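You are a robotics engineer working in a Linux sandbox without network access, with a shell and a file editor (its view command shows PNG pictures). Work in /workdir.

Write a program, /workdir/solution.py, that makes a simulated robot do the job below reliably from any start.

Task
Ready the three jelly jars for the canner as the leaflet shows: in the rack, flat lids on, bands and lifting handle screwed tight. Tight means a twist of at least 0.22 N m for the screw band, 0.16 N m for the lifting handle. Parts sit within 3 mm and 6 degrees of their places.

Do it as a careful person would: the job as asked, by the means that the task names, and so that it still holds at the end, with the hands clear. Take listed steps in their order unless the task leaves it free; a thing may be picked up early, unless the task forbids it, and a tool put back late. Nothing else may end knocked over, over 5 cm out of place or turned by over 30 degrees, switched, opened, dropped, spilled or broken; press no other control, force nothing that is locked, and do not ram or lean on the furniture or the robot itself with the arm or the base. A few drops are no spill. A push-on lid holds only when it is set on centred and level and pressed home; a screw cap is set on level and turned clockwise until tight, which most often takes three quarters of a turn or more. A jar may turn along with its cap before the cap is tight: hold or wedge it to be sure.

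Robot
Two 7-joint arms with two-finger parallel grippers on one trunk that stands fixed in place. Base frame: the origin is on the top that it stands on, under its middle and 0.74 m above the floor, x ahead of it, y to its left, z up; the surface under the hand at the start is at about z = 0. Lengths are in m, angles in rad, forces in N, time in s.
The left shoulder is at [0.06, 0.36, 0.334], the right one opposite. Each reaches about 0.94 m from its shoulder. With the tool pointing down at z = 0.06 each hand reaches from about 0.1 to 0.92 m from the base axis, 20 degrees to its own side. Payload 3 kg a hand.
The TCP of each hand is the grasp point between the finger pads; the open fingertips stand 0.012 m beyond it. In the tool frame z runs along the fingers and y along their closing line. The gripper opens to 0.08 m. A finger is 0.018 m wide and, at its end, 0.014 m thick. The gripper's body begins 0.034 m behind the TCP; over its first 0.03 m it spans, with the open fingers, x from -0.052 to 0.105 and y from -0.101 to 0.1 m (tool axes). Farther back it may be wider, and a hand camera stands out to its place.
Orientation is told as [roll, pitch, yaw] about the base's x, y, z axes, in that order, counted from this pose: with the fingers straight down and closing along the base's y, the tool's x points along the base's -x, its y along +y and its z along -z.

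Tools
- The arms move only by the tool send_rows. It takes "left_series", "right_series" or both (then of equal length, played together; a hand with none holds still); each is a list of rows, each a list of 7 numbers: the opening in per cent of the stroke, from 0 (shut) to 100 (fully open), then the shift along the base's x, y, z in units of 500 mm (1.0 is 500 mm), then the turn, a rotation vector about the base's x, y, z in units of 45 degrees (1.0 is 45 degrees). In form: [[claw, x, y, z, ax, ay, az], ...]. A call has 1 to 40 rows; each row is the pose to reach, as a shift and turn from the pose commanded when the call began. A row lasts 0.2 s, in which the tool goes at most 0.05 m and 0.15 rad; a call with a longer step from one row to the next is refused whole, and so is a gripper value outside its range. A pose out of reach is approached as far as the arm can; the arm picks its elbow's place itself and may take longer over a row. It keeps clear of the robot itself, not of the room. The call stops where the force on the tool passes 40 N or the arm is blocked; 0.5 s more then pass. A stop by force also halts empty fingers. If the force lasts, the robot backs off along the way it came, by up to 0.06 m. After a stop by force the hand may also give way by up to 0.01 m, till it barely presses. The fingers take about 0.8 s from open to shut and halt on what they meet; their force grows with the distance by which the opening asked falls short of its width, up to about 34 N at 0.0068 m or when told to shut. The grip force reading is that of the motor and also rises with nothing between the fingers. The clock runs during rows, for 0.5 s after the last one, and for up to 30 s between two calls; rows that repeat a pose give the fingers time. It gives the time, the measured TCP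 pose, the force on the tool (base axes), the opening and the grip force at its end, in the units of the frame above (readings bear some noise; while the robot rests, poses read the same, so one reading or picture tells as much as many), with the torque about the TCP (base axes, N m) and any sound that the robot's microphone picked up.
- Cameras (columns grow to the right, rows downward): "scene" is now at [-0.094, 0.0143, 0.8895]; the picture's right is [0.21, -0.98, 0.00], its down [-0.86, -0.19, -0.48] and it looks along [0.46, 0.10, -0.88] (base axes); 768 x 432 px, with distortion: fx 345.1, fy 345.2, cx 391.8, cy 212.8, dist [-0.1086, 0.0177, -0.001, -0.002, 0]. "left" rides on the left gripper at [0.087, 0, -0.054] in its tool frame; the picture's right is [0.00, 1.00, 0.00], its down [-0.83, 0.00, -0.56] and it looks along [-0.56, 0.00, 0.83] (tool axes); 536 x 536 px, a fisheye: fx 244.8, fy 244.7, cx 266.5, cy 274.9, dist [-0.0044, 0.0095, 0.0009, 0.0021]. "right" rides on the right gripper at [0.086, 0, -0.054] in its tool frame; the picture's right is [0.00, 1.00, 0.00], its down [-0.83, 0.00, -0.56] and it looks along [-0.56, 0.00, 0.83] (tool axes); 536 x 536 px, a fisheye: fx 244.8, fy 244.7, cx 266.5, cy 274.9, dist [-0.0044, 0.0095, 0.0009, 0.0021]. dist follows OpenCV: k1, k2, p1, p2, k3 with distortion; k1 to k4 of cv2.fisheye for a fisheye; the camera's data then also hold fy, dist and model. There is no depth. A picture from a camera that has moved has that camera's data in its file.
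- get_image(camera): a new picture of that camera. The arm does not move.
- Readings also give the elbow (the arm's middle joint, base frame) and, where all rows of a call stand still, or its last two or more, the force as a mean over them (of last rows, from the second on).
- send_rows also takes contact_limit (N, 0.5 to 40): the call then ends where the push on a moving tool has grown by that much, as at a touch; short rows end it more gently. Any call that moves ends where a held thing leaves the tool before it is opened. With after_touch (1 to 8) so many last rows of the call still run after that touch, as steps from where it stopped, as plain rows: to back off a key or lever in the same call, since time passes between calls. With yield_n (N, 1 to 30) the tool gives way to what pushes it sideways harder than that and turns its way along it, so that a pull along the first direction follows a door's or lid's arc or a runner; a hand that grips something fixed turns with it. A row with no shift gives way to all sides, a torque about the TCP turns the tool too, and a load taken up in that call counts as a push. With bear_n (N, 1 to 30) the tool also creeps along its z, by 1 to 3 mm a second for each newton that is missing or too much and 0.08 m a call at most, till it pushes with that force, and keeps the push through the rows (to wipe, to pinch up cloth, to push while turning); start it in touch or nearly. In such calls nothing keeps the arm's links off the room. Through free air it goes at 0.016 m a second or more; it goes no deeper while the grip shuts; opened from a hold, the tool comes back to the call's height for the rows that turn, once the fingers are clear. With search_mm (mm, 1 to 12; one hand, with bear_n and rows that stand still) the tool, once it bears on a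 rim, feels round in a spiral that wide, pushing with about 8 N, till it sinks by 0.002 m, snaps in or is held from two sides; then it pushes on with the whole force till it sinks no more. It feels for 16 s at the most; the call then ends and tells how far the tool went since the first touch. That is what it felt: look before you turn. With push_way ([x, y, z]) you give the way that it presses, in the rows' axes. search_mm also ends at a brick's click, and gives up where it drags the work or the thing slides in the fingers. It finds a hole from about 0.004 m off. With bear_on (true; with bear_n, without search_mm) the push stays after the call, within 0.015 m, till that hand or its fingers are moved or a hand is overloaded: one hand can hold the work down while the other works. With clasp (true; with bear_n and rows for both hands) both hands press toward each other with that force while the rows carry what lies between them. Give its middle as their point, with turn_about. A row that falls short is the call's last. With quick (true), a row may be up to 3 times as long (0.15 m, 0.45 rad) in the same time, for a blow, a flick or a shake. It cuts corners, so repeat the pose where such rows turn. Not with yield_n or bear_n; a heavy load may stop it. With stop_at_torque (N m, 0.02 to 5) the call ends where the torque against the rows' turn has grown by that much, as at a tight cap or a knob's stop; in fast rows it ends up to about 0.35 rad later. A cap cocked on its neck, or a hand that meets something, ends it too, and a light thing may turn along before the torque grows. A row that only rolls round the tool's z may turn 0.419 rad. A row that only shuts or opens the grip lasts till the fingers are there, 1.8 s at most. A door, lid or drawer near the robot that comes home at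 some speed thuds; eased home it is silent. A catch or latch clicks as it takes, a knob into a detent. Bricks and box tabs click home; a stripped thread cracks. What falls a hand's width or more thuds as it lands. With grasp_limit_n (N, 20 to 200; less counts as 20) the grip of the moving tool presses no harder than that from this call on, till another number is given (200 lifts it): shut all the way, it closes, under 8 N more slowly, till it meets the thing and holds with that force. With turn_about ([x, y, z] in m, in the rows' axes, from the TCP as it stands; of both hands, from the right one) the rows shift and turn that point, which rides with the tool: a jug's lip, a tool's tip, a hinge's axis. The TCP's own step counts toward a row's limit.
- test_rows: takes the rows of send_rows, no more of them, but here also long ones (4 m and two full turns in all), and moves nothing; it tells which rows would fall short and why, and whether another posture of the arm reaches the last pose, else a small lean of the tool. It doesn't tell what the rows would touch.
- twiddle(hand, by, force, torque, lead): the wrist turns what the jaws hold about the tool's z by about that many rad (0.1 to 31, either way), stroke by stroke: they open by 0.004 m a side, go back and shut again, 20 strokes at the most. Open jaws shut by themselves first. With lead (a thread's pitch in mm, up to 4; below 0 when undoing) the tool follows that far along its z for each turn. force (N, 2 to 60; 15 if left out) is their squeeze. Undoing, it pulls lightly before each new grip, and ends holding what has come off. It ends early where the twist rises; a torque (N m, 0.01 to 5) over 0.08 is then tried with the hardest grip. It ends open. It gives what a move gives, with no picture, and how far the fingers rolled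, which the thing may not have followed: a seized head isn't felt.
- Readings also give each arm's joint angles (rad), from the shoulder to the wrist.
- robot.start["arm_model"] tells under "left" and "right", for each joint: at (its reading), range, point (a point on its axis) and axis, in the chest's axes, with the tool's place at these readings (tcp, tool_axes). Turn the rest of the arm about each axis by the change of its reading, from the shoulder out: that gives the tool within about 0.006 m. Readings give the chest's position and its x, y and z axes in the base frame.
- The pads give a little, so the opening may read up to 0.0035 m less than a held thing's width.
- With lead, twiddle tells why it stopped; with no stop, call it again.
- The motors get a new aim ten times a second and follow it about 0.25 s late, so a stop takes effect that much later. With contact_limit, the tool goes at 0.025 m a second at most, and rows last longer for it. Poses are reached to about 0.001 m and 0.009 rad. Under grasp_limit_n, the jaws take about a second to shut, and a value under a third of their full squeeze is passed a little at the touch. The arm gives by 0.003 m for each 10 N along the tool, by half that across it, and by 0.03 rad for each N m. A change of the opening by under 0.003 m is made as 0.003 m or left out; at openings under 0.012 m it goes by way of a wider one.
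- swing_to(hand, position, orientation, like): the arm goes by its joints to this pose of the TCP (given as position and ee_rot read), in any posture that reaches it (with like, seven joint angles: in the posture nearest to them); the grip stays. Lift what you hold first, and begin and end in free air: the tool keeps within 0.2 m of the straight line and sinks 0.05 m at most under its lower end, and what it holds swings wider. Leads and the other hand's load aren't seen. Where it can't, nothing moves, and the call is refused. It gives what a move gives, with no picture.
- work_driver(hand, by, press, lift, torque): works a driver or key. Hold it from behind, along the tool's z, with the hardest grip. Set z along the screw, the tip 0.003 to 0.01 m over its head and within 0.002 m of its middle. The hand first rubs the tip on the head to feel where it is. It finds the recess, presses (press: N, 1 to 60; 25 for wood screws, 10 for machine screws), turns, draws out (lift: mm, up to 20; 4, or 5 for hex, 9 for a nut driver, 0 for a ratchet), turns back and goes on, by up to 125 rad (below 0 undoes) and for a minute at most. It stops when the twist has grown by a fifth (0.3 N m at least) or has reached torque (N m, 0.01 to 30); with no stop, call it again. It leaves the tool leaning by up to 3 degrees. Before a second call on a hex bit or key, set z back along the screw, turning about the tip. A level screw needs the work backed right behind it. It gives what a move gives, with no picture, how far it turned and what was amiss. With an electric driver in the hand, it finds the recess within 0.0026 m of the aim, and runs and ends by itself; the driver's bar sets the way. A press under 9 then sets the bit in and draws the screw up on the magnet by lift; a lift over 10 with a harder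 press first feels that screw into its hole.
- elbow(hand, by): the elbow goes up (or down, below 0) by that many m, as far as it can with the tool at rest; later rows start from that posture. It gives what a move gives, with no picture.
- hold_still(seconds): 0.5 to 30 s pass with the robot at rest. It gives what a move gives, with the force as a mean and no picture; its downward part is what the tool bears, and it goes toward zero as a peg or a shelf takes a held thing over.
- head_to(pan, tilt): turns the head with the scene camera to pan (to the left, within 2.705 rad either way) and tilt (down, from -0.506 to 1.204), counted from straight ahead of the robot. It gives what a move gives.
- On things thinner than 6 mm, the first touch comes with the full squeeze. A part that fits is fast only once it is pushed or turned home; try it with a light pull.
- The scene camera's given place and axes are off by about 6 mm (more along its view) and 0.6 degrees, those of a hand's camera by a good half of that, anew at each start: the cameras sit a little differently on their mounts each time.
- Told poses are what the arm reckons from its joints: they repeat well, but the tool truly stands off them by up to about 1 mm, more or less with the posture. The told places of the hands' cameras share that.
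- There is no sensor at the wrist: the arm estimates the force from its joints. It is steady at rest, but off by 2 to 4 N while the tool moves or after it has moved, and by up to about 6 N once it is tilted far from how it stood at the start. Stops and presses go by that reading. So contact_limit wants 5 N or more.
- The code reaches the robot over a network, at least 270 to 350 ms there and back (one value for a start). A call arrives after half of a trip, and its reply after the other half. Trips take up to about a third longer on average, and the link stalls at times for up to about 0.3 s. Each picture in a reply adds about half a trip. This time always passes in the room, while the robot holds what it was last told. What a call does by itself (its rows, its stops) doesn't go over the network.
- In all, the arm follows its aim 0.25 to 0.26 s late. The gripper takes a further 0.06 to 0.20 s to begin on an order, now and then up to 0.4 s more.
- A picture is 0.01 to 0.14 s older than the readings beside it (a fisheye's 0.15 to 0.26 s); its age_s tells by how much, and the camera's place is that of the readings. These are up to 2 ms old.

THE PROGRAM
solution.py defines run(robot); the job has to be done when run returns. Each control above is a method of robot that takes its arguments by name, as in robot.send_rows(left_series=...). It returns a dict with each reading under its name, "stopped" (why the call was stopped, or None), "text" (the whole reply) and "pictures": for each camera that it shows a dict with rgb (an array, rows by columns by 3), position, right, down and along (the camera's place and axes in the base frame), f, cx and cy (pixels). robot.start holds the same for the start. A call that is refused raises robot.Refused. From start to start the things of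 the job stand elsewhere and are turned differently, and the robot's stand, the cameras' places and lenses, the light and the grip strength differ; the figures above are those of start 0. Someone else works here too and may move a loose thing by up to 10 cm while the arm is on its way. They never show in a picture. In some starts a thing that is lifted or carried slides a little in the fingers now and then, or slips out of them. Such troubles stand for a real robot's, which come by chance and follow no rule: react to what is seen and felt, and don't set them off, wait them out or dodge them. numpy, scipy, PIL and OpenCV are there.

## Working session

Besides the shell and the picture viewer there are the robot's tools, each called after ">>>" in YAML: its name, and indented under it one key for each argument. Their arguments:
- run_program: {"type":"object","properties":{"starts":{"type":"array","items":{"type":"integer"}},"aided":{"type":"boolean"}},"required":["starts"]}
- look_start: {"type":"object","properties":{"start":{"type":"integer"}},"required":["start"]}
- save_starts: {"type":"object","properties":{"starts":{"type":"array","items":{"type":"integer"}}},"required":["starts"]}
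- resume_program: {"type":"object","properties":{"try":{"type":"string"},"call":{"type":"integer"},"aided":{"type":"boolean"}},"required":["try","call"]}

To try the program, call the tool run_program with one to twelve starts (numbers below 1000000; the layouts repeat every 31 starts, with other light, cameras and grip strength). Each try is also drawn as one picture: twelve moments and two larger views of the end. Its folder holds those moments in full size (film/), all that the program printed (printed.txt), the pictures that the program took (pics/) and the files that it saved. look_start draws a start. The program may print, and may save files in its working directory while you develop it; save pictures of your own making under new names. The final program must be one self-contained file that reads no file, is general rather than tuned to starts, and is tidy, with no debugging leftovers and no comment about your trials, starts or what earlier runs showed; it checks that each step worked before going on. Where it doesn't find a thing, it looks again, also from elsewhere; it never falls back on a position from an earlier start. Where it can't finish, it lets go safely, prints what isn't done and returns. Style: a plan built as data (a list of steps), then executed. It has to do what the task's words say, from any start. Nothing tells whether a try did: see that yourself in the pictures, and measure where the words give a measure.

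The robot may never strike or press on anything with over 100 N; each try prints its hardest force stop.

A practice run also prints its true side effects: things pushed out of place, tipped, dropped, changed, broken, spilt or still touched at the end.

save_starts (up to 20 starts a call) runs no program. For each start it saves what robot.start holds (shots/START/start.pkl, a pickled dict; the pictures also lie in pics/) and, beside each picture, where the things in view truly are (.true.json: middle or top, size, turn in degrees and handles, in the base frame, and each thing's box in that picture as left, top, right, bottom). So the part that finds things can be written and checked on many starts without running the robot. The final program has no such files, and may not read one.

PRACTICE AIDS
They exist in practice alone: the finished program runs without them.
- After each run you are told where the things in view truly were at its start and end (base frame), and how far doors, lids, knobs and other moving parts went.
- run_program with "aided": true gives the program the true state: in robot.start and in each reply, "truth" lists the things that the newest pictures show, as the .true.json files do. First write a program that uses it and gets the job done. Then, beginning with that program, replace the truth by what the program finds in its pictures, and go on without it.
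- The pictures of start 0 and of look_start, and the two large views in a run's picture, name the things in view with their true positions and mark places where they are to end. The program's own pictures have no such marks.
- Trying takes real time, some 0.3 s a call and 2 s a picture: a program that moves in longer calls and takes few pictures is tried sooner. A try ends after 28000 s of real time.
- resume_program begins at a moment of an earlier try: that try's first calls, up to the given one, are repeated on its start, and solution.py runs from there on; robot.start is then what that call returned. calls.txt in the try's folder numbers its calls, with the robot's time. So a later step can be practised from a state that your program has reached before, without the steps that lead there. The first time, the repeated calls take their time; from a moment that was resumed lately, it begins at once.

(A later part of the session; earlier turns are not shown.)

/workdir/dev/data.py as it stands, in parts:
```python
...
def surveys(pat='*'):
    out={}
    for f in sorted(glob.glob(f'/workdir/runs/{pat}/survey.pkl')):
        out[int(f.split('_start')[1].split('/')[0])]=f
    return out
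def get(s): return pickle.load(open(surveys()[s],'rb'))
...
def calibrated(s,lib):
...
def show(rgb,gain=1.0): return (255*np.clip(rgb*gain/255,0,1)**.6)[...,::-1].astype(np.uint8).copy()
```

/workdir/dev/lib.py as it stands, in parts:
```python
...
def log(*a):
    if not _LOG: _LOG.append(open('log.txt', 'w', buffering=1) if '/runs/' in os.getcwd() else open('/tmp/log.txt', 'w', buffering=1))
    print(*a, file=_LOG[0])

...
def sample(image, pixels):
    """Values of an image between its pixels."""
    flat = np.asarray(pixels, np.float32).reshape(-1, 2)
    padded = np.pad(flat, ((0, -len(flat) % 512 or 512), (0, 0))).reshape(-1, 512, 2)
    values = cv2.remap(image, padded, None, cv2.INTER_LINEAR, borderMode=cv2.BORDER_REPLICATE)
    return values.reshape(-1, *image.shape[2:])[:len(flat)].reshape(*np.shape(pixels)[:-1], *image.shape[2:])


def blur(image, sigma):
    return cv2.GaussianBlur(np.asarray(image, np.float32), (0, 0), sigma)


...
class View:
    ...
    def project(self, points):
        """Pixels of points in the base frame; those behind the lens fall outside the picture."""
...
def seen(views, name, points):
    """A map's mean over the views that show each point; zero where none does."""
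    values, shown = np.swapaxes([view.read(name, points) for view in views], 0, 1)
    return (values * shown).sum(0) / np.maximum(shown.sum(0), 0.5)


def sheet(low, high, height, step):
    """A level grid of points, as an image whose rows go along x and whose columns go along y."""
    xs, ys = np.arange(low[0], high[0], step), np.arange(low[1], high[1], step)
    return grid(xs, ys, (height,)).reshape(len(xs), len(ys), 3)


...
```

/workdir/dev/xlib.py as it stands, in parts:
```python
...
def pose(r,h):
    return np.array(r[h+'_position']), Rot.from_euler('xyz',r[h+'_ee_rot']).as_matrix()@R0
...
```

```bash
cd /workdir; cat dev/src/40_world.py dev/src/50_hand.py dev/survey.py dev/data.py dev/t2.py dev/build.py dev/src/devlog.py dev/devlog.py 2>/dev/null
```

```text
# --------------------------------------------------------------------------- what stands on the table

TABLE = block((-1.0, -2.0, -1.0), (2.0, 2.0, 0.0))
TRAVEL_FLOOR = block((-1.0, -2.0, -1.0), (2.0, 2.0, 0.08))
MAST = capsule(np.zeros(3), np.array([-0.1, 0.0, 0.9]), 0.06)


def room_solids(far, left):
    """The walls at the table's far and left edges, with the window sill and the breaker box."""
    return [block((far, -2.0, 0.0), (far + 1.0, 2.0, 2.0)),
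            block((far - 0.06, -2.0, 0.2), (far + 1.0, left - 0.7, 2.0)),
            block((-1.0, left, 0.0), (2.0, left + 1.0, 2.0)),
            block((far - 0.58, left - 0.085, 0.47), (far - 0.26, left + 1.0, 2.0)),
            block((far - 0.56, left - 0.115, 0.65), (far - 0.51, left + 1.0, 0.82))]


# --------------------------------------------------------------------------- one arm at work

class Trouble(Exception):
    """A step did not work out as planned."""


class Hand:
    """Moves one arm clear of everything known, and keeps its last readings."""

    def __init__(self, robot, side, world):
        self.robot, self.side, self.world = robot, side, world
        self.chain = Chain(robot.start["arm_model"][side], np.array(robot.start["chest position"]))
        self.other = None
        self.opening = STROKE
        self.load = None
        self.parked = False
        self.read(robot.start)
        self.mount = inverse(self.pose) @ camera_pose(robot.start["pictures"][side])

    def read(self, reply):
        side = self.side
        axes = Rotation.from_euler("xyz", reply[side + "_ee_rot"]).as_matrix() @ TOOL_DOWN
        self.pose = frame(reply[side + "_position"], axes)
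        self.q = np.array(reply[side + "_joint angles"], float)
        self.force = np.array(reply[side + "_force"], float)
        self.torque = np.array(reply[side + "_ft_torque"], float)
        self.width = reply[side + "_grip_width"]
        self.stopped = reply["stopped"]
        log("  ", side, reply["clock"], self.pose[:3, 3], "F", self.force, "T", self.torque, "w", self.width, "q", self.q.round(2), self.stopped or "", [l for l in reply["text"].split("\n") if not l.startswith(("left", "right", "chest", "head", "clock"))] or "")  # dev

    # ---- planning

    def surroundings(self, without=()):
        return self.world.solids(without) + self.other.chain.solids(self.other.q)

    def tool_gap(self, poses, solids, opening=None, load=None):
        """Clearance of the gripper, and of the points of a load, at each pose."""
        points = hand_points(max(self.width, self.opening) if opening is None else opening)
        if load is not None:
            points = np.vstack([points, load])
        return clearance(carry(poses, points), solids + self.chain.column())

    def arm_gap(self, q, solids):
        balls, radii = self.chain.place(q)[1], self.chain.radii
        return np.minimum(clearance(balls, solids, radii), clearance(balls[..., 8:, :], self.chain.column(), radii[8:]))

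    def rank(self, poses, costs, solids, start=None, last=None):
        """The poses in reach, best first, each with its best posture: (cost, pose index, q)."""
        start = self.q if start is None else start
        index, q = self.chain.postures(poses, last)
        margin = self.chain.margin(q)
        index, q, margin = index[margin > 0.1], q[margin > 0.1], margin[margin > 0.1]
        cost = (np.broadcast_to(costs, len(poses))[index] + 8.0 * np.maximum(0.4 - margin, 0.0)
                + 0.5 * np.abs(q[:, 2]) + 0.4 * np.abs(q[:, 4]) + np.abs(q - start) @ (0.3, 0.3, 0.3, 0.3, 0.2, 0.2, 0.1))
        best = np.argsort(cost)[:2500]
        index, q, gap = index[best], q[best], self.arm_gap(q[best], solids)
        cost = np.where(gap > 0.005, cost[best] + 30.0 * np.maximum(0.05 - gap, 0.0), np.inf)
        order = np.argsort(cost)
        first = order[np.sort(np.unique(index[order], return_index=True)[1])]
        return [(cost[k], index[k], q[k]) for k in first if np.isfinite(cost[k])]

    def follow(self, q, poses, solids):
        """The posture after moving the tool on through the poses; None if the arm cannot."""
        for pose in poses:
            near = self.chain.postures(pose[None], q[6] + np.linspace(-0.5, 0.5, 101))[1]
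            if not len(near):
                return None
            steps = np.linalg.norm(near - q, axis=1)
            q = near[np.argmin(steps)]
            if steps.min() > 0.7 or self.chain.margin(q) < 0.06 or self.arm_gap(q[None], solids)[0] < 0.0:
                return None
        return q

    def path_gap(self, postures, solids):
        """Least clearance on the way through the postures; the ends may be as tight as they are."""
        q = np.vstack([np.linspace(a, b, int(np.abs(b - a).max() / 0.06) + 3) for a, b in zip(postures, postures[1:])])
        tools = self.chain.place(q)[0]
        gaps = np.stack([self.tool_gap(tools, solids, load=self.load) - 0.02,
                         self.tool_gap(tools, [TRAVEL_FLOOR], load=self.load),
                         self.arm_gap(q, solids) - 0.01])
        from_start, to_end = (np.linalg.norm(q - end, axis=1) for end in (q[0], q[-1]))
        allowed = np.minimum(np.minimum(gaps[:, :1], 0.0) + 0.02 * np.minimum(from_start, 0.0), np.minimum(gaps[:, -1:], 0.0))
        return (gaps - allowed).min() + 0.003

    def route(self, goal):
        """Postures that lead from here to the goal posture; None if there is no clear way."""
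        solids = self.surroundings()
        if self.path_gap([self.q, goal], solids) > 0.0:
            return [goal]
        chance = np.random.default_rng(0)
        share = chance.uniform(0.2, 0.8, (160, 1))
        detour = chance.normal(size=(160, 7)) * np.linspace(0.12, 0.7, 160)[:, None]
        for via in self.q + share * (goal - self.q) + detour:
            if (self.chain.margin(via) > 0.12 and self.arm_gap(via[None], solids)[0] > 0.01
                    and self.path_gap([self.q, via, goal], solids) > 0.0):
                return [via, goal]
        return None

    # ---- moving

    def swing(self, pose, q):
        orientation = Rotation.from_matrix(pose[:3, :3] @ TOOL_DOWN).as_euler("xyz")
        log("swing", self.side, pose[:3, 3], q.round(2))  # dev
        self.read(self.robot.swing_to(hand=self.side, position=pose[:3, 3].tolist(),
                                      orientation=orientation.tolist(), like=q.tolist()))
        self.parked = False

    def travel(self, pose, q):
        """Goes through free air to a pose in the given posture; tells whether it got there."""
        route = self.route(q)
        if route is None:
            log("no route")  # dev
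            return False
        for leg in route:
            start = self.q
            parts = int(np.ceil(np.abs(leg - start)[:6].max() / 1.4)) or 1
            for via in np.linspace(start, leg, parts + 1)[1:]:
                try:
                    self.swing(pose if np.allclose(via, q) else self.chain.place(via)[0], via)
                except self.robot.Refused as why:
                    log("refused", why)  # dev
                    return False
                if self.stopped:
                    raise Trouble(f"the {self.side} arm was stopped on its way: {self.stopped}")
        shift, turn = twist(self.pose, pose)
        return np.linalg.norm(shift) < 0.01 and np.linalg.norm(turn) < 0.05

    def go_to_best(self, poses, costs=0.0, without=(), gap=0.02):
        """Travels to the best of the poses that is clear and in reach; its index, or None."""
        solids = self.surroundings(without)
        clear = np.flatnonzero(self.tool_gap(poses, solids, load=self.load) > gap)
        for _, k, q in self.rank(poses[clear], np.broadcast_to(costs, len(poses))[clear], solids)[:5]:
            if self.travel(poses[clear[k]], q):
                return clear[k]
        return None

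    def send(self, shifts, turns, **options):
        """Sends rows, given as shifts and rotation vectors from the present pose."""
        claw = np.full((len(shifts), 1), 100.0 * self.opening / STROKE)
        rows = np.hstack([claw, np.asarray(shifts) / ROW_SHIFT, np.asarray(turns) / ROW_TURN])
        self.read(self.robot.send_rows(**{self.side + "_series": rows.tolist()}, **options))
        self.parked = False

    def glide(self, pose, pace=0.03, opening=None, **options):
        """Moves the tool straight to a pose, by at most pace metres a row."""
        self.opening = self.opening if opening is None else opening
        shift, turn = twist(self.pose, pose)
        count = min(int(max(np.linalg.norm(shift) / pace, np.linalg.norm(turn) / 0.12)) + 1, 39)
        shares = np.append(np.arange(1, count + 1) / count, 1.0)[:, None]
        self.send(shares * shift, shares * turn, **options)

    def rise(self, by, **options):
        self.glide(shifted(self.pose, by * Z), **options)

    def set_fingers(self, opening):
        self.opening = opening
        self.send(np.zeros((2, 3)), np.zeros((2, 3)))

    def look(self):
        picture = self.robot.get_image(camera=self.side)["pictures"][self.side]
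        return View(picture, self.pose @ self.mount, self.pose, self.width)

    def look_from(self, target, distance, heading, leeway=1.0):
        """A picture of a point, looking along about the given heading; None if there is no such place."""
        headings = heading + np.linspace(-leeway, leeway, 9)
        leans = np.radians([0.0, 15.0, 30.0, -15.0])
        sight = self.mount[:3, 3] + distance * self.mount[:3, 2]
        poses = (frame(target) @ spin(Z, headings)[:, None] @ spin(Y, leans) @ frame(axes=TOOL_DOWN) @ frame(-sight))
        costs = 1.5 * np.abs(headings - heading)[:, None] + 1.5 * np.abs(leans)
        if self.go_to_best(poses.reshape(-1, 4, 4), costs.ravel()) is None:
            return None
        return self.look()

    def park(self):
        """Waits out at its own side, with the hand high."""
        if not self.parked:
            out = np.sign(self.chain.shoulder[1])
            spots = grid((0.36, 0.44), out * np.array([0.56, 0.48, 0.4, 0.32, 0.24]), (0.34,))
            poses = frame(spots, TOOL_DOWN)[:, None] @ spin(Z, np.radians([-90.0, 0.0, 90.0]))
            costs = np.repeat(-12.0 * np.abs(spots[:, 1]), 3)
            self.parked = self.go_to_best(poses.reshape(-1, 4, 4), costs, gap=0.04) is not None



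class TW:
    def __init__(s,T):
        f=lambda n:[t for t in T if t['name'].endswith(n)]
        s.rack=np.array(f('rack')[0]['centre']); s.T=T; s.f=f
        s.S=[TABLE,MAST]+room_solids(s.rack[0]+0.40,s.rack[1]+0.62)
        l=f('leaflet')[0]['centre']
        s.S.append(block((l[0]-0.06,l[1]-0.22,0),(l[0]+0.1,l[1]+0.22,0.27)))
        s.S.append(block((l[0]-0.1,l[1]-0.22,0),(l[0]+0.1,l[1]+0.22,0.12)))
        s.S.append(block((0.1,s.rack[1]-0.4,0),(0.6,s.rack[1]+0.4,0.03)))
        for t in f('jar')+f('handle'): s.S.append(Solid(frame(t['centre']),(0.001,0.001),0.042 if 'jar' in t['name'] else 0.062))
    def solids(s,without=()): return s.S
def run(robot):
    w=TW(robot.start['truth'])
    L,R=Hand(robot,'left',w),Hand(robot,'right',w); L.other,R.other=R,L
    rec=[]; seen={}
    def keep(tag,h,v):
        if v is None: log('NO VIEW',tag); return
        rec.append(dict(tag=tag,side=h.side,tool=h.pose,width=h.width,q=h.q,other=h.other.q,n=N[0]))
    N=[0]; gi=robot.get_image; pics=[]
    def get(camera):
        r=gi(camera=camera); pics.append({k:v for k,v in r['pictures'][camera].items()}); N[0]=len(pics)-1
        for t in r.get('truth') or []:
            if 'centre' in t: seen[(t['name'],round(t['centre'][0],2),round(t['centre'][1],2))]=t
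        return r
    class P:
        def __getattr__(s,n): return get if n=='get_image' else getattr(robot,n)
    L.robot=R.robot=P()
    for h in (L,R): h.rise(0.37-h.pose[2,3])
    R.park(); L.park(); log('parked',L.parked,R.parked)
    get('scene'); rec.append(dict(tag='scene',side='scene',n=N[0],q=L.q,other=R.q))
    c=w.rack*[1,1,0]
    for h,sg in ((L,1),(R,-1)):
        for a,d in ((-1.3,0.2),(0,0.3),(1.3,0.2)):
            keep('rack',h,h.look_from(c,d,a*sg-sg*0.5,0.4))
        for p,a in (((0.0,0.22),0.0),((0.0,0.24),-1.6),((-0.08,0.24),3.14)):
            keep('over',h,h.look_from(c+(p[0],sg*p[1],0),0.4,a*sg,0.8))
        w.T=list(seen.values()); f=lambda n:[t for t in w.T if t['name'].endswith(n)]
        for t in (f('jar')+f('handle') if sg>0 else f('band')+f('lid')[1:2]):
            p=np.array(t['centre']); a=np.arctan2(*(p-h.chain.shoulder)[1::-1])
            keep(t['name'],h,h.look_from(p,0.24,a+0.3,1.2))
            keep(t['name'],h,h.look_from(p,0.17,a-0.3,1.2))
        h.park()
    for r,p in zip(rec,pics): r['pic']=p
    pickle.dump(dict(rec=rec,truth=list(seen.values()),start={k:v for k,v in robot.start.items() if k!='truth'}),open('survey.pkl','wb'))
import pickle,glob,numpy as np
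def surveys(pat='*'):
    out={}
    for f in sorted(glob.glob(f'/workdir/runs/{pat}/survey.pkl')):
        out[int(f.split('_start')[1].split('/')[0])]=f
    return out
def get(s): return pickle.load(open(surveys()[s],'rb'))
import os
def calibrated(s,lib):
    D=get(s); t=np.array([t for t in D['truth'] if 'rack' in t['name']][0]['centre'])*[1,1,0]
    f=f'/workdir/dev/cal{s}.pkl'
    if not os.path.exists(f):
        C={}
        for side in ('left','right'):
            R=[r for r in D['rec'] if r['tag']=='rack' and r['side']==side]
            M=lib.inverse(R[0]['tool'])@lib.camera_pose(R[0]['pic'])
            V=[lib.View(r['pic'],r['tool']@M,r['tool'],r['width']) for r in R]
            C[side]=(*lib.calibrate(V,M,t),np.median([v.felt for v in V],0))
        pickle.dump(C,open(f,'wb'))
    C=pickle.load(open(f,'rb'))
    for r in D['rec']:
        if r['side']!='scene': r['view']=lib.View(r['pic'],r['tool']@C[r['side']][0],r['tool'],r['width'],C[r['side']][2])
    D['cal']=C; D['T']=lambda n:sorted([t for t in D['truth'] if t['name'].endswith(n)],key=lambda t:t['centre'])
    return D
def show(rgb,gain=1.0): return (255*np.clip(rgb*gain/255,0,1)**.6)[...,::-1].astype(np.uint8).copy()
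import sys; sys.path.insert(0,'dev')
from data import *
import common, lib
from lib import *
K={k.name:k for k in (JAR,LID,BAND,HANDLE)}
def desc(p): 
    a=p[:3,2]; return 'tilt %3.0f az %4.0f'%(np.degrees(np.arccos(a[2])),np.degrees(np.arctan2(a[1],a[0])))
names=sys.argv[1].split(','); SS=list(map(int,sys.argv[2:])) or list(surveys())
for s in SS:
    D=calibrated(s,lib); c=D['cal']['left'][1][:3,3]
    for n in names:
        k=K[n]; side='left' if n in('jar','handle') else 'right'; sg=1 if side=='left' else -1
        V=[r['view'] for r in D['rec'] if r['tag']=='over' and r['side']==side]
        ys=sorted([c[1]+sg*0.06,c[1]+sg*0.45]); t0=time.time()
        G=k.guesses(V,(0.08,ys[0]),(0.66,ys[1])); out=[]
        for g in G:
            p,sc=k.fit(V,g); T=min(D['T'](n),key=lambda t:np.linalg.norm(t['centre']-p[:3,3]))
            e=(p[:3,3]-T['centre'])*1000
            if np.linalg.norm(e)>25: out.append('  false %.2f'%sc); continue
            C=[r['view'] for r in D['rec'] if r['tag'].endswith(n)]
            C=sorted(C,key=lambda v:np.linalg.norm(v.eye+v.pose[:3,2]*np.linalg.norm(v.eye-p[:3,3])-p[:3,3]))[:2]
            p2,sc2=k.fit(C,[p])
            out.append('  %.2f %s %s | close %.2f %s %s | true tilt %d yaw %d'%(sc,e.round(1),desc(p),sc2,((p2[:3,3]-T['centre'])*1000).round(1),desc(p2),T['tilt'],T['yaw']))
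        print(s,n,'%.1fs'%(time.time()-t0)); print('\n'.join(out))
import sys,glob,re,os
# build.py out [final] [extra files...]
out=sys.argv[1]; final='final' in sys.argv[2:]
extra=[a for a in sys.argv[2:] if a.endswith('.py')]
skip=[a[1:] for a in sys.argv[2:] if a.startswith('-')]
src=''
for f in sorted(glob.glob('/workdir/dev/src/[0-9]*.py')):
    if any(os.path.basename(f).startswith(s) for s in skip): continue
    src+=open(f).read()
    if f.endswith('00_head.py') and not final: src+=open('/workdir/dev/src/devlog.py').read()
for f in extra: src+=open(f).read()
if final:
    src='\n'.join(l for l in src.split('\n') if not l.rstrip().endswith('# dev'))
    src=src.replace(' as why:',':')
open(out,'w').write(src.rstrip('\n')+'\n')
import time, pickle, os
np.set_printoptions(precision=4, suppress=True, linewidth=220)
_LOG = []
def log(*a):
    if not _LOG: _LOG.append(open('log.txt', 'w', buffering=1) if '/runs/' in os.getcwd() else open('/tmp/log.txt', 'w', buffering=1))
    print(*a, file=_LOG[0])
```

View /workdir/start0/pics/000_scene.png

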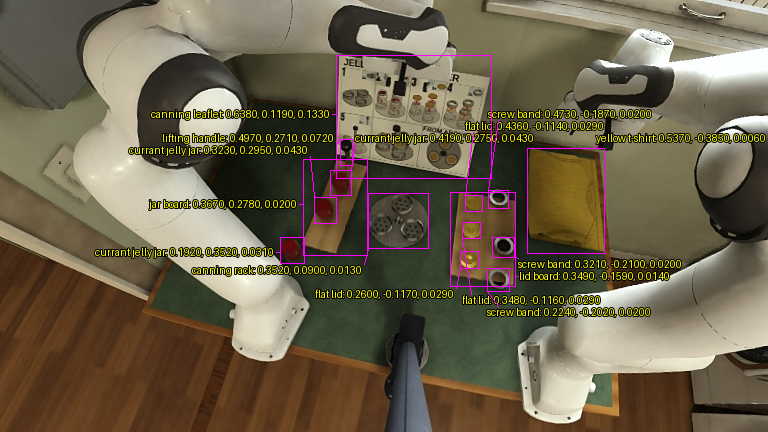

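```bash
cd /workdir; python3 dev/build.py dev/lib.py; cat dev/mont.py dev/common.py dev/fake.py; ls runs/018_start3 runs/018_start3/pics | head -60; python3 dev/t2.py lid,band,handle 3 4
```

```text
import cv2,sys,numpy as np
# usage: mont.py out cols scale gamma files...
out,cols,sc,gm=sys.argv[1],int(sys.argv[2]),float(sys.argv[3]),float(sys.argv[4])
ims=[]
for f in sys.argv[5:]:
    crop=None
    if ':' in f: f,c=f.split(':'); crop=list(map(int,c.split(',')))
    im=cv2.imread(f)
    if crop: im=im[crop[1]:crop[3],crop[0]:crop[2]]
    im=(255*(im/255.)**gm).astype(np.uint8)
    im=cv2.resize(im,None,fx=sc,fy=sc,interpolation=cv2.INTER_CUBIC if sc>1 else cv2.INTER_AREA)
    cv2.putText(im,f.split('/')[-1][:-4],(3,14),0,0.5,(0,255,255),1); ims.append(im)
H=max(i.shape[0] for i in ims);W=max(i.shape[1] for i in ims)
ims=[cv2.copyMakeBorder(i,0,H-i.shape[0],0,W-i.shape[1],0) for i in ims]
while len(ims)%cols: ims.append(np.zeros_like(ims[0]))
cv2.imwrite(out,np.vstack([np.hstack(ims[i:i+cols]) for i in range(0,len(ims),cols)]))
import json,pickle,glob,numpy as np,cv2
def truth(s):
    th={}
    for c in ('scene','left','right'):
        for t in json.load(open(f'/workdir/shots/{s}/pics/000_{c}.true.json'))['things']:
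            if 'centre' in t: th[(t['name'],tuple(t['centre']))]=t
    return [t for k,t in sorted(th.items())]
def start(s): return pickle.load(open(f'/workdir/shots/{s}/start.pkl','rb'))
class Cam:
    def __init__(s,d,rgb=None):
        s.p=np.array(d['position'],float); s.R=np.array([d['right'],d['down'],d['along']],float).T
        u,_,vt=np.linalg.svd(s.R); s.R=u@vt
        s.f=np.array([d['f'],d['fy']]); s.c=np.array([d['cx'],d['cy']]); s.k=np.array(d['dist'],float); s.fish=d['model']=='fisheye'
        s.rgb=d.get('rgb') if rgb is None else rgb
    def proj(s,P):
        q=(np.asarray(P,float)-s.p)@s.R
        if s.fish:
            r=np.hypot(q[...,0],q[...,1])+1e-12; t=np.arctan2(r,q[...,2]); t2=t*t
            td=t*(1+t2*(s.k[0]+t2*(s.k[1]+t2*(s.k[2]+t2*s.k[3]))))
            return q[...,:2]*(td/r)[...,None]*s.f+s.c
        x=q[...,0]/q[...,2];y=q[...,1]/q[...,2];r2=x*x+y*y;k=s.k
        m=1+r2*(k[0]+r2*(k[1]+r2*k[4]))
        return np.stack([x*m+2*k[2]*x*y+k[3]*(r2+2*x*x),y*m+k[2]*(r2+2*y*y)+2*k[3]*x*y],-1)*s.f+s.c
def load(f):
    f=f[:-4] if f.endswith('.png') else f
    return Cam(json.load(open(f+'.json')),cv2.imread(f+'.png')[...,::-1].copy())
def ortho(cam,o,u,v,w,h,res,grid=0.01,gm=0.7):
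    o,u,v=map(np.array,(o,u,v))
    a=(np.arange(int(w/res))+.5)*res-w/2; b=(np.arange(int(h/res))+.5)*res-h/2
    P=o+a[None,:,None]*u-b[:,None,None]*v
    uv=cam.proj(P).astype(np.float32)
    im=cv2.remap(cam.rgb[...,::-1],uv[...,0],uv[...,1],cv2.INTER_CUBIC)
    im=(255*(im/255.)**gm).astype(np.uint8)
    if grid:
        for i in range(-50,51):
            for j in range(-50,51):
                x=int((i*grid+w/2)/res);y=int((h/2-j*grid)/res)
                cv2.circle(im,(x,y),2 if i==0 or j==0 else 1,(0,255,255) if (i,j)!=(0,0) else (255,0,255),-1)
    return im
"""kinematic stand-in for the robot, for dry runs of the planner"""
import sys,time; sys.path.insert(0,'/workdir/dev'); sys.path.insert(0,'/workdir')
from common import *
import solution as S
from solution import *
class Fake:
    class Refused(Exception): pass
    def __init__(s,n):
        s.start=start(n); s.start['truth']=truth(n); s.r=dict(s.start); s.r['text']=''; s.n=0
        s.C={h:Chain(s.start['arm_model'][h],np.array(s.start['chest position'])) for h in('left','right')}
    def put(s,h,T,q):
        s.r=dict(s.r); s.r[h+'_position']=T[:3,3].tolist(); s.r[h+'_ee_rot']=Rotation.from_matrix(T[:3,:3]@TOOL_DOWN).as_euler('xyz').tolist(); s.r[h+'_joint angles']=list(q); s.n+=1; return s.r
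    def swing_to(s,hand,position,orientation,like):
        return s.put(hand,frame(position,Rotation.from_euler('xyz',orientation).as_matrix()@TOOL_DOWN),like)
    def send_rows(s,**k):
        h='left' if 'left_series' in k else 'right'; q=np.array(s.r[h+'_joint angles'])
        T0=frame(s.r[h+'_position'],Rotation.from_euler('xyz',s.r[h+'_ee_rot']).as_matrix()@TOOL_DOWN)
        for r in np.array(k[h+'_series']):
            T=frame(T0[:3,3]+r[1:4]*.5,Rotation.from_rotvec(r[4:]*np.pi/4).as_matrix()@T0[:3,:3])
            Q=s.C[h].postures(T[None],q[6]+np.linspace(-.6,.6,241))[1]
            if len(Q): q=Q[np.argmin(np.linalg.norm(Q-q,axis=1))]
            else: S.log('FAKE no ik')
        s.r[h+'_grip_width']=r[0]*0.0008
        return s.put(h,T,q)
    def get_image(s,camera): return dict(pictures=s.start['pictures'],truth=s.start['truth'])
if __name__=='__main__':
    import os; os.chdir('/tmp')
    for n in map(int,sys.argv[1:]):
        t=time.time(); S.log('=====',n); f=Fake(n); S.run(f); print(n,f.n,round(time.time()-t,1))
runs/018_start3:
calls.txt
film
film.png
log.txt
pics
printed.txt
solution.py
survey.pkl

runs/018_start3/pics:
000_left.json
000_left.png
000_right.json
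000_right.png
000_scene.json
000_scene.png
006_scene.json
006_scene.png
010_left.json
010_left.png
012_left.json
012_left.png
014_left.json
014_left.png
017_left.json
017_left.png
020_left.json
020_left.png
022_left.json
022_left.png
025_left.json
025_left.png
027_left.json
027_left.png
029_left.json
029_left.png
032_left.json
032_left.png
034_left.json
034_left.png
037_left.json
037_left.png
039_left.json
039_left.png
042_left.json
042_left.png
047_right.json
047_right.png
050_right.json
050_right.png
052_right.json
052_right.png
055_right.json
055_right.png
057_right.json
057_right.png
060_right.json
060_right.png
062_right.json
3 lid 0.2s
  0.85 [-0.6  1.6 -2.5] tilt   5 az   65 | close 0.81 [1.  0.2 0.7] tilt   2 az  143 | true tilt 0 yaw -88
  0.84 [-1.6  0.2 -1.9] tilt   4 az   52 | close 0.90 [-0.6  0.2 -1.5] tilt   2 az   83 | true tilt 0 yaw -88
  0.88 [-1.8  0.9 -2.2] tilt   4 az   76 | close 0.93 [-0.   0.3 -0.5] tilt   4 az   66 | true tilt 0 yaw -88
  0.86 [-0.6  1.5 -2.5] tilt   5 az   66 | close 0.81 [0.9 0.2 0.7] tilt   2 az  143 | true tilt 0 yaw -88
  0.88 [-1.8  0.9 -2.2] tilt   4 az   76 | close 0.93 [-0.   0.3 -0.5] tilt   4 az   65 | true tilt 0 yaw -88
  0.84 [-1.6  0.2 -2. ] tilt   4 az   52 | close 0.90 [-0.6  0.2 -1.5] tilt   2 az   83 | true tilt 0 yaw -88
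3 band 0.3s
  0.75 [-0.1 -0.9 -2.1] tilt   2 az   61 | close 0.79 [ 0.  -1.2  0.3] tilt   7 az   90 | true tilt 0 yaw -88
  0.72 [-0.5 -0.6 -2.5] tilt   3 az   89 | close 0.73 [ 0.3 -0.5 -1.9] tilt   3 az  135 | true tilt 0 yaw -76
  0.83 [ 0.5  0.6 -3.4] tilt   2 az  124 | close 0.83 [-0.2 -1.   0.6] tilt   1 az   57 | true tilt 0 yaw 48
  false 0.40
3 handle 0.7s
  0.63 [-0.1  0.3 -6.1] tilt  82 az  -59 | close 0.63 [ 2.   0.5 -1.3] tilt  85 az  -57 | true tilt 80 yaw 32
  false 0.60
  false 0.61
  false 0.54
4 lid 0.2s
  0.85 [ 0.1  0.5 -0.4] tilt   5 az  133 | close 0.88 [ 1.7  0.7 -1.3] tilt   2 az  145 | true tilt 0 yaw -86
  0.83 [ 0.   1.2 -1.4] tilt   3 az  107 | close 0.96 [ 1.7  1.2 -1.8] tilt   2 az   80 | true tilt 0 yaw -86
  0.85 [-0.4  1.5 -2.1] tilt   2 az  112 | close 0.97 [ 1.   1.3 -1.7] tilt   2 az   78 | true tilt 0 yaw -86
  0.85 [ 0.   0.7 -1. ] tilt   4 az  113 | close 0.89 [ 1.7  0.7 -1.4] tilt   2 az  144 | true tilt 0 yaw -86
  0.83 [-0.   1.2 -1.4] tilt   4 az  105 | close 0.95 [ 1.7  1.2 -1.8] tilt   2 az   80 | true tilt 0 yaw -86
  0.84 [-0.4  1.5 -2.1] tilt   2 az  112 | close 0.97 [ 1.   1.3 -1.7] tilt   2 az   79 | true tilt 0 yaw -86
4 band 0.3s
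  0.81 [ 0.6 -0.4 -1.2] tilt  24 az  -85 | close 0.93 [-0.2 -0.4 -0.6] tilt  24 az  -87 | true tilt 24 yaw -180
  0.75 [ 0.6  0.2 -1.6] tilt  17 az  -33 | close 0.78 [ 0.9  0.2 -2. ] tilt  17 az  -34 | true tilt 17 yaw 75
  0.68 [ 0.6  0.5 -1.3] tilt   1 az  177 | close 0.90 [-0.3 -0.6 -0.9] tilt   4 az  104 | true tilt 0 yaw -86
4 handle 0.6s
  false 0.54
  false 0.54
  false 0.51
  false 0.30
```

```bash
cd /workdir; python3 - <<'E'
import sys; sys.path.insert(0,'dev')
from data import *
import lib,cv2
D=calibrated(4,lib)
for t in D['truth']: print(t['name'],t['centre'],t.get('tilt'),t.get('yaw'))
print([(i,r['tag'],r['side']) for i,r in enumerate(D['rec'])])
ims=[show(r['view'].rgb) for r in D['rec'] if r['side']=='left' and r['tag'] in('over','lifting handle')]+[show(r['view'].rgb) for r in D['rec'] if r['tag'].endswith('jar')][:1]
cv2.imwrite('dev/a.png',np.vstack([np.hstack(ims[:3]),np.hstack(ims[3:6])]))
E
```

```text
canning rack [0.352, 0.19, 0.013] 0 -90.0
flat lid [0.253, 0.013, 0.029] 0 -86.0
currant jelly jar [0.325, 0.509, 0.027] 88 14.0
flat lid [0.341, 0.019, 0.029] 0 -86.0
currant jelly jar [0.417, 0.502, 0.026] 92 -170.0
flat lid [0.429, 0.025, 0.029] 0 -86.0
lifting handle [0.51, 0.444, 0.019] 78 -60.0
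screw band [0.262, -0.119, 0.018] 24 -180.0
screw band [0.347, -0.067, 0.02] 0 -86.0
screw band [0.476, -0.089, 0.016] 17 75.0
jar board [0.362, 0.39, 0.02] 0 -90.0
yellow t-shirt [0.537, -0.285, 0.006] None None
currant jelly jar [0.217, 0.473, 0.031] 0 -115.0
lid board [0.344, -0.024, 0.014] 0 -86.0
canning leaflet [0.641, 0.18, 0.133] 0 -90.0
[(0, 'scene', 'scene'), (1, 'rack', 'left'), (2, 'rack', 'left'), (3, 'rack', 'left'), (4, 'over', 'left'), (5, 'over', 'left'), (6, 'over', 'left'), (7, 'currant jelly jar', 'left'), (8, 'currant jelly jar', 'left'), (9, 'currant jelly jar', 'left'), (10, 'currant jelly jar', 'left'), (11, 'currant jelly jar', 'left'), (12, 'currant jelly jar', 'left'), (13, 'lifting handle', 'left'), (14, 'lifting handle', 'left'), (15, 'rack', 'right'), (16, 'rack', 'right'), (17, 'rack', 'right'), (18, 'over', 'right'), (19, 'over', 'right'), (20, 'over', 'right'), (21, 'screw band', 'right'), (22, 'screw band', 'right'), (23, 'screw band', 'right'), (24, 'screw band', 'right'), (25, 'screw band', 'right'), (26, 'screw band', 'right'), (27, 'flat lid', 'right'), (28, 'flat lid', 'right')]
```

View /workdir/dev/a.png

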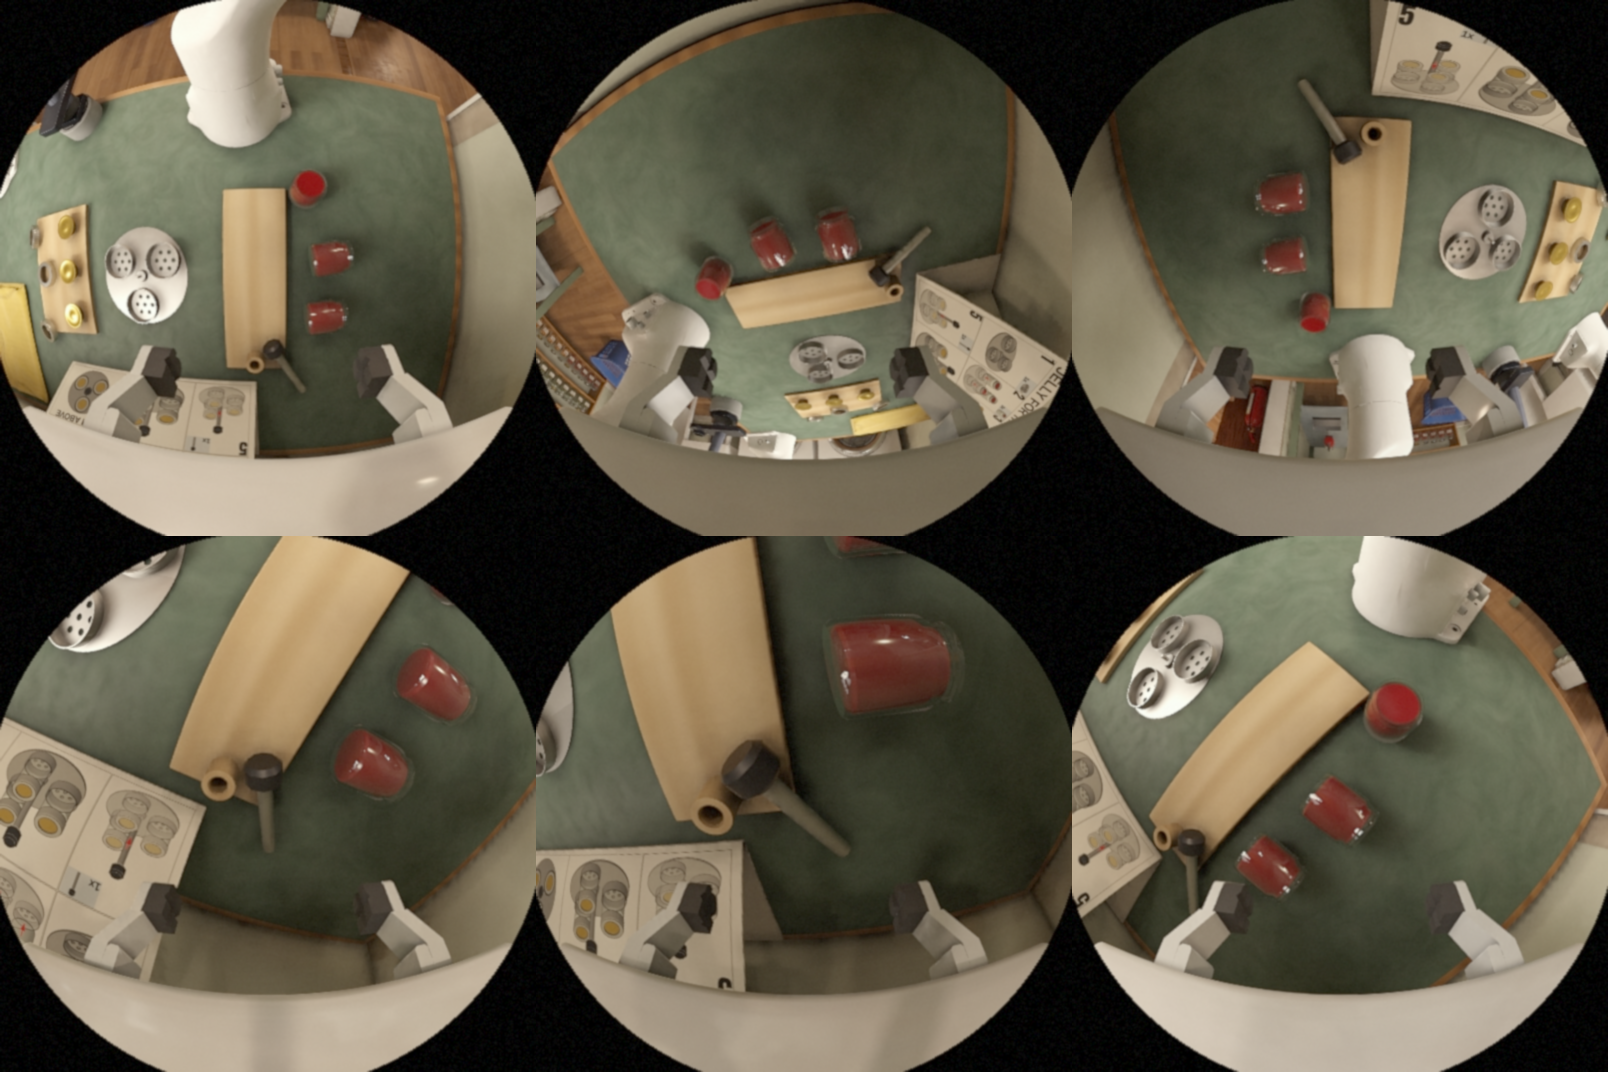

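```bash
cd /workdir; python3 - <<'E'
import sys; sys.path.insert(0,'dev')
from data import *
import lib,cv2
from lib import *
rows=[]
for s in surveys():
    D=calibrated(s,lib); h=D['T']('handle')[0]; c=np.array(h['centre']); print(s,h['centre'],h['tilt'],h['yaw'])
    V=[r['view'] for r in D['rec'] if r['side']=='left' and r['tag']=='over']
    P=sheet(c[:2]-0.08,c[:2]+0.08,0.015,0.001)
    ims=[]
    for v in V[::2]:
        px=v.project(P); rgb=sample(v.rgb,px); ims.append(show(rgb,1.3))
        l=np.log(blur(v.rgb,0.8)+6); r=sample(l[...,0]-l[...,1],px)+0.08; b=sample(l[...,2]-l[...,1],px)+0.33
        ims.append(cv2.cvtColor(np.clip(64+r*400,0,255).astype(np.uint8),cv2.COLOR_GRAY2BGR))
        ims.append(cv2.cvtColor(np.clip(128+b*400,0,255).astype(np.uint8),cv2.COLOR_GRAY2BGR))
    for n in('grey','felt','wood'): ims.append(cv2.cvtColor((255*seen(V,n,P)).astype(np.uint8),cv2.COLOR_GRAY2BGR))
    rows.append(np.hstack([i[:160,:160] for i in ims]))
cv2.imwrite('dev/a.png',np.vstack(rows))
E
```

```text
1 [0.524, 0.063, 0.013] 85 170.0
18 [0.495, 0.131, 0.019] 78 -143.0
24 [0.361, 0.152, 0.019] 78 -1.0
27 [0.315, 0.353, 0.021] 81 -155.0
3 [0.397, 0.431, 0.021] 80 32.0
4 [0.51, 0.444, 0.019] 78 -60.0
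```

View /workdir/dev/a.png

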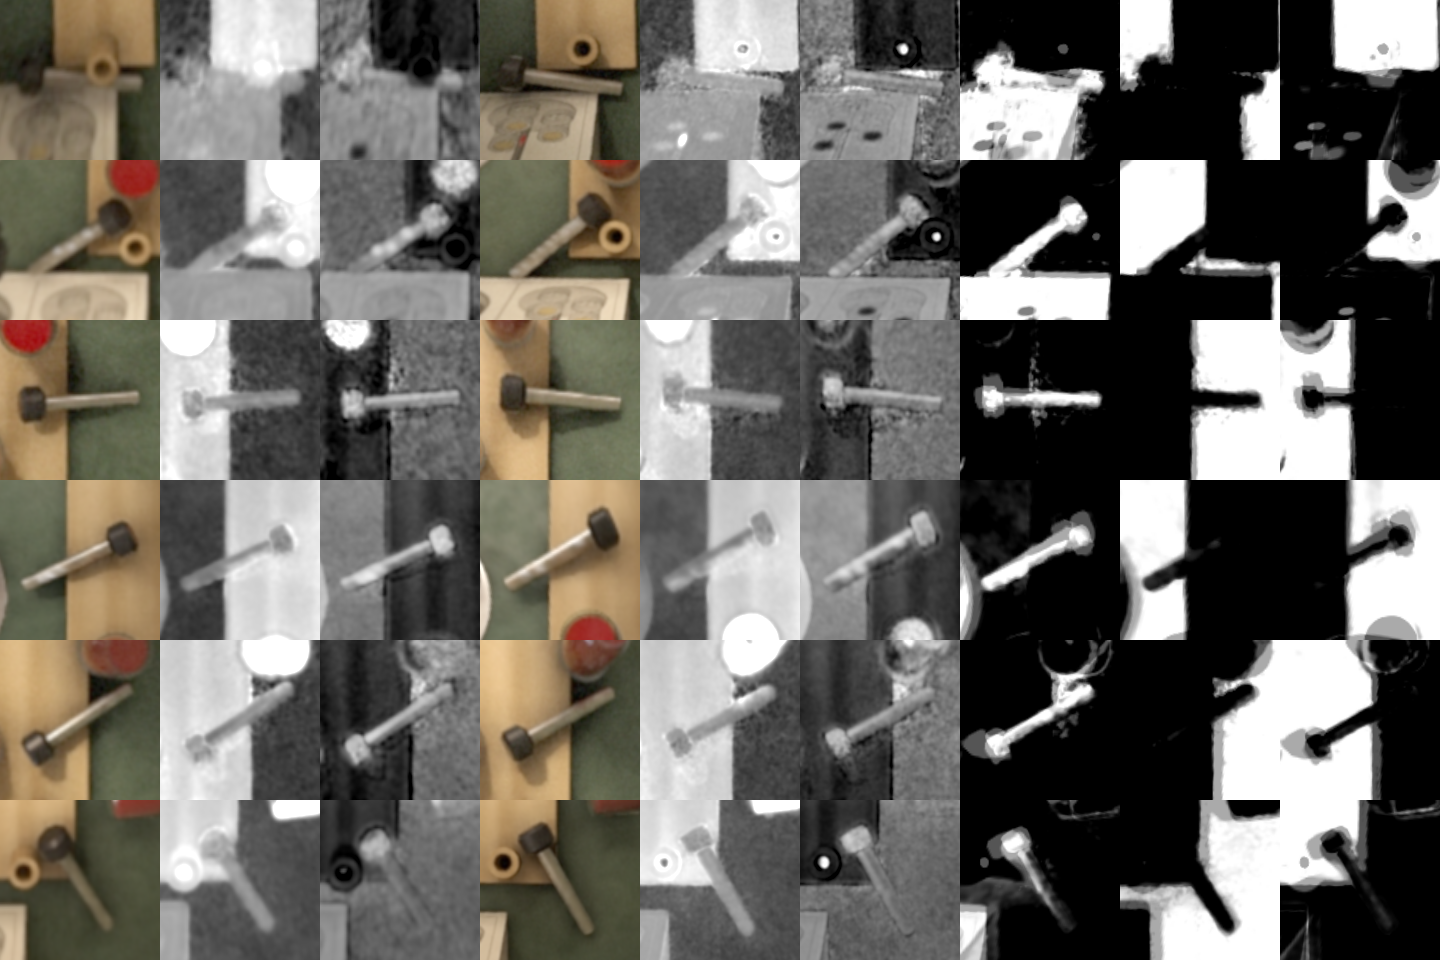

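```bash
cd /workdir; python3 - <<'E'
import sys; sys.path.insert(0,'dev')
from data import *
import lib,cv2
from lib import *
ims=[]
def crop(v,c,half,size=300):
    px=v.project(np.array(c)); h=half*v.focal[0]/np.linalg.norm(v.eye-c)
    g=np.stack(np.meshgrid(np.linspace(-h,h,size),np.linspace(-h,h,size)),-1)+px
    return show(cv2.remap(v.rgb,g.astype(np.float32),None,cv2.INTER_CUBIC),1.3)
for s in (3,18,24,27,1):
    D=calibrated(s,lib)
    row=[]
    J=[t for t in D['T']('jar') if t['tilt']<45][:1]
    for t,n in [(J[0],'jar'),(D['T']('lid')[1],'lid'),(D['T']('band')[0],'band')]:
        c=np.array(t['centre'])
        C=[r['view'] for r in D['rec'] if r['tag'].endswith(n)]
        C=sorted(C,key=lambda v:np.linalg.norm(v.eye+v.pose[:3,2]*np.linalg.norm(v.eye-c)-c))[:2]
        for v in C[:2 if n!='lid' else 1]: row.append(crop(v,c,0.05))
    ims.append(np.hstack(row))
cv2.imwrite('dev/a.png',np.vstack(ims[:4]))
E
```

```text
(no output)
```

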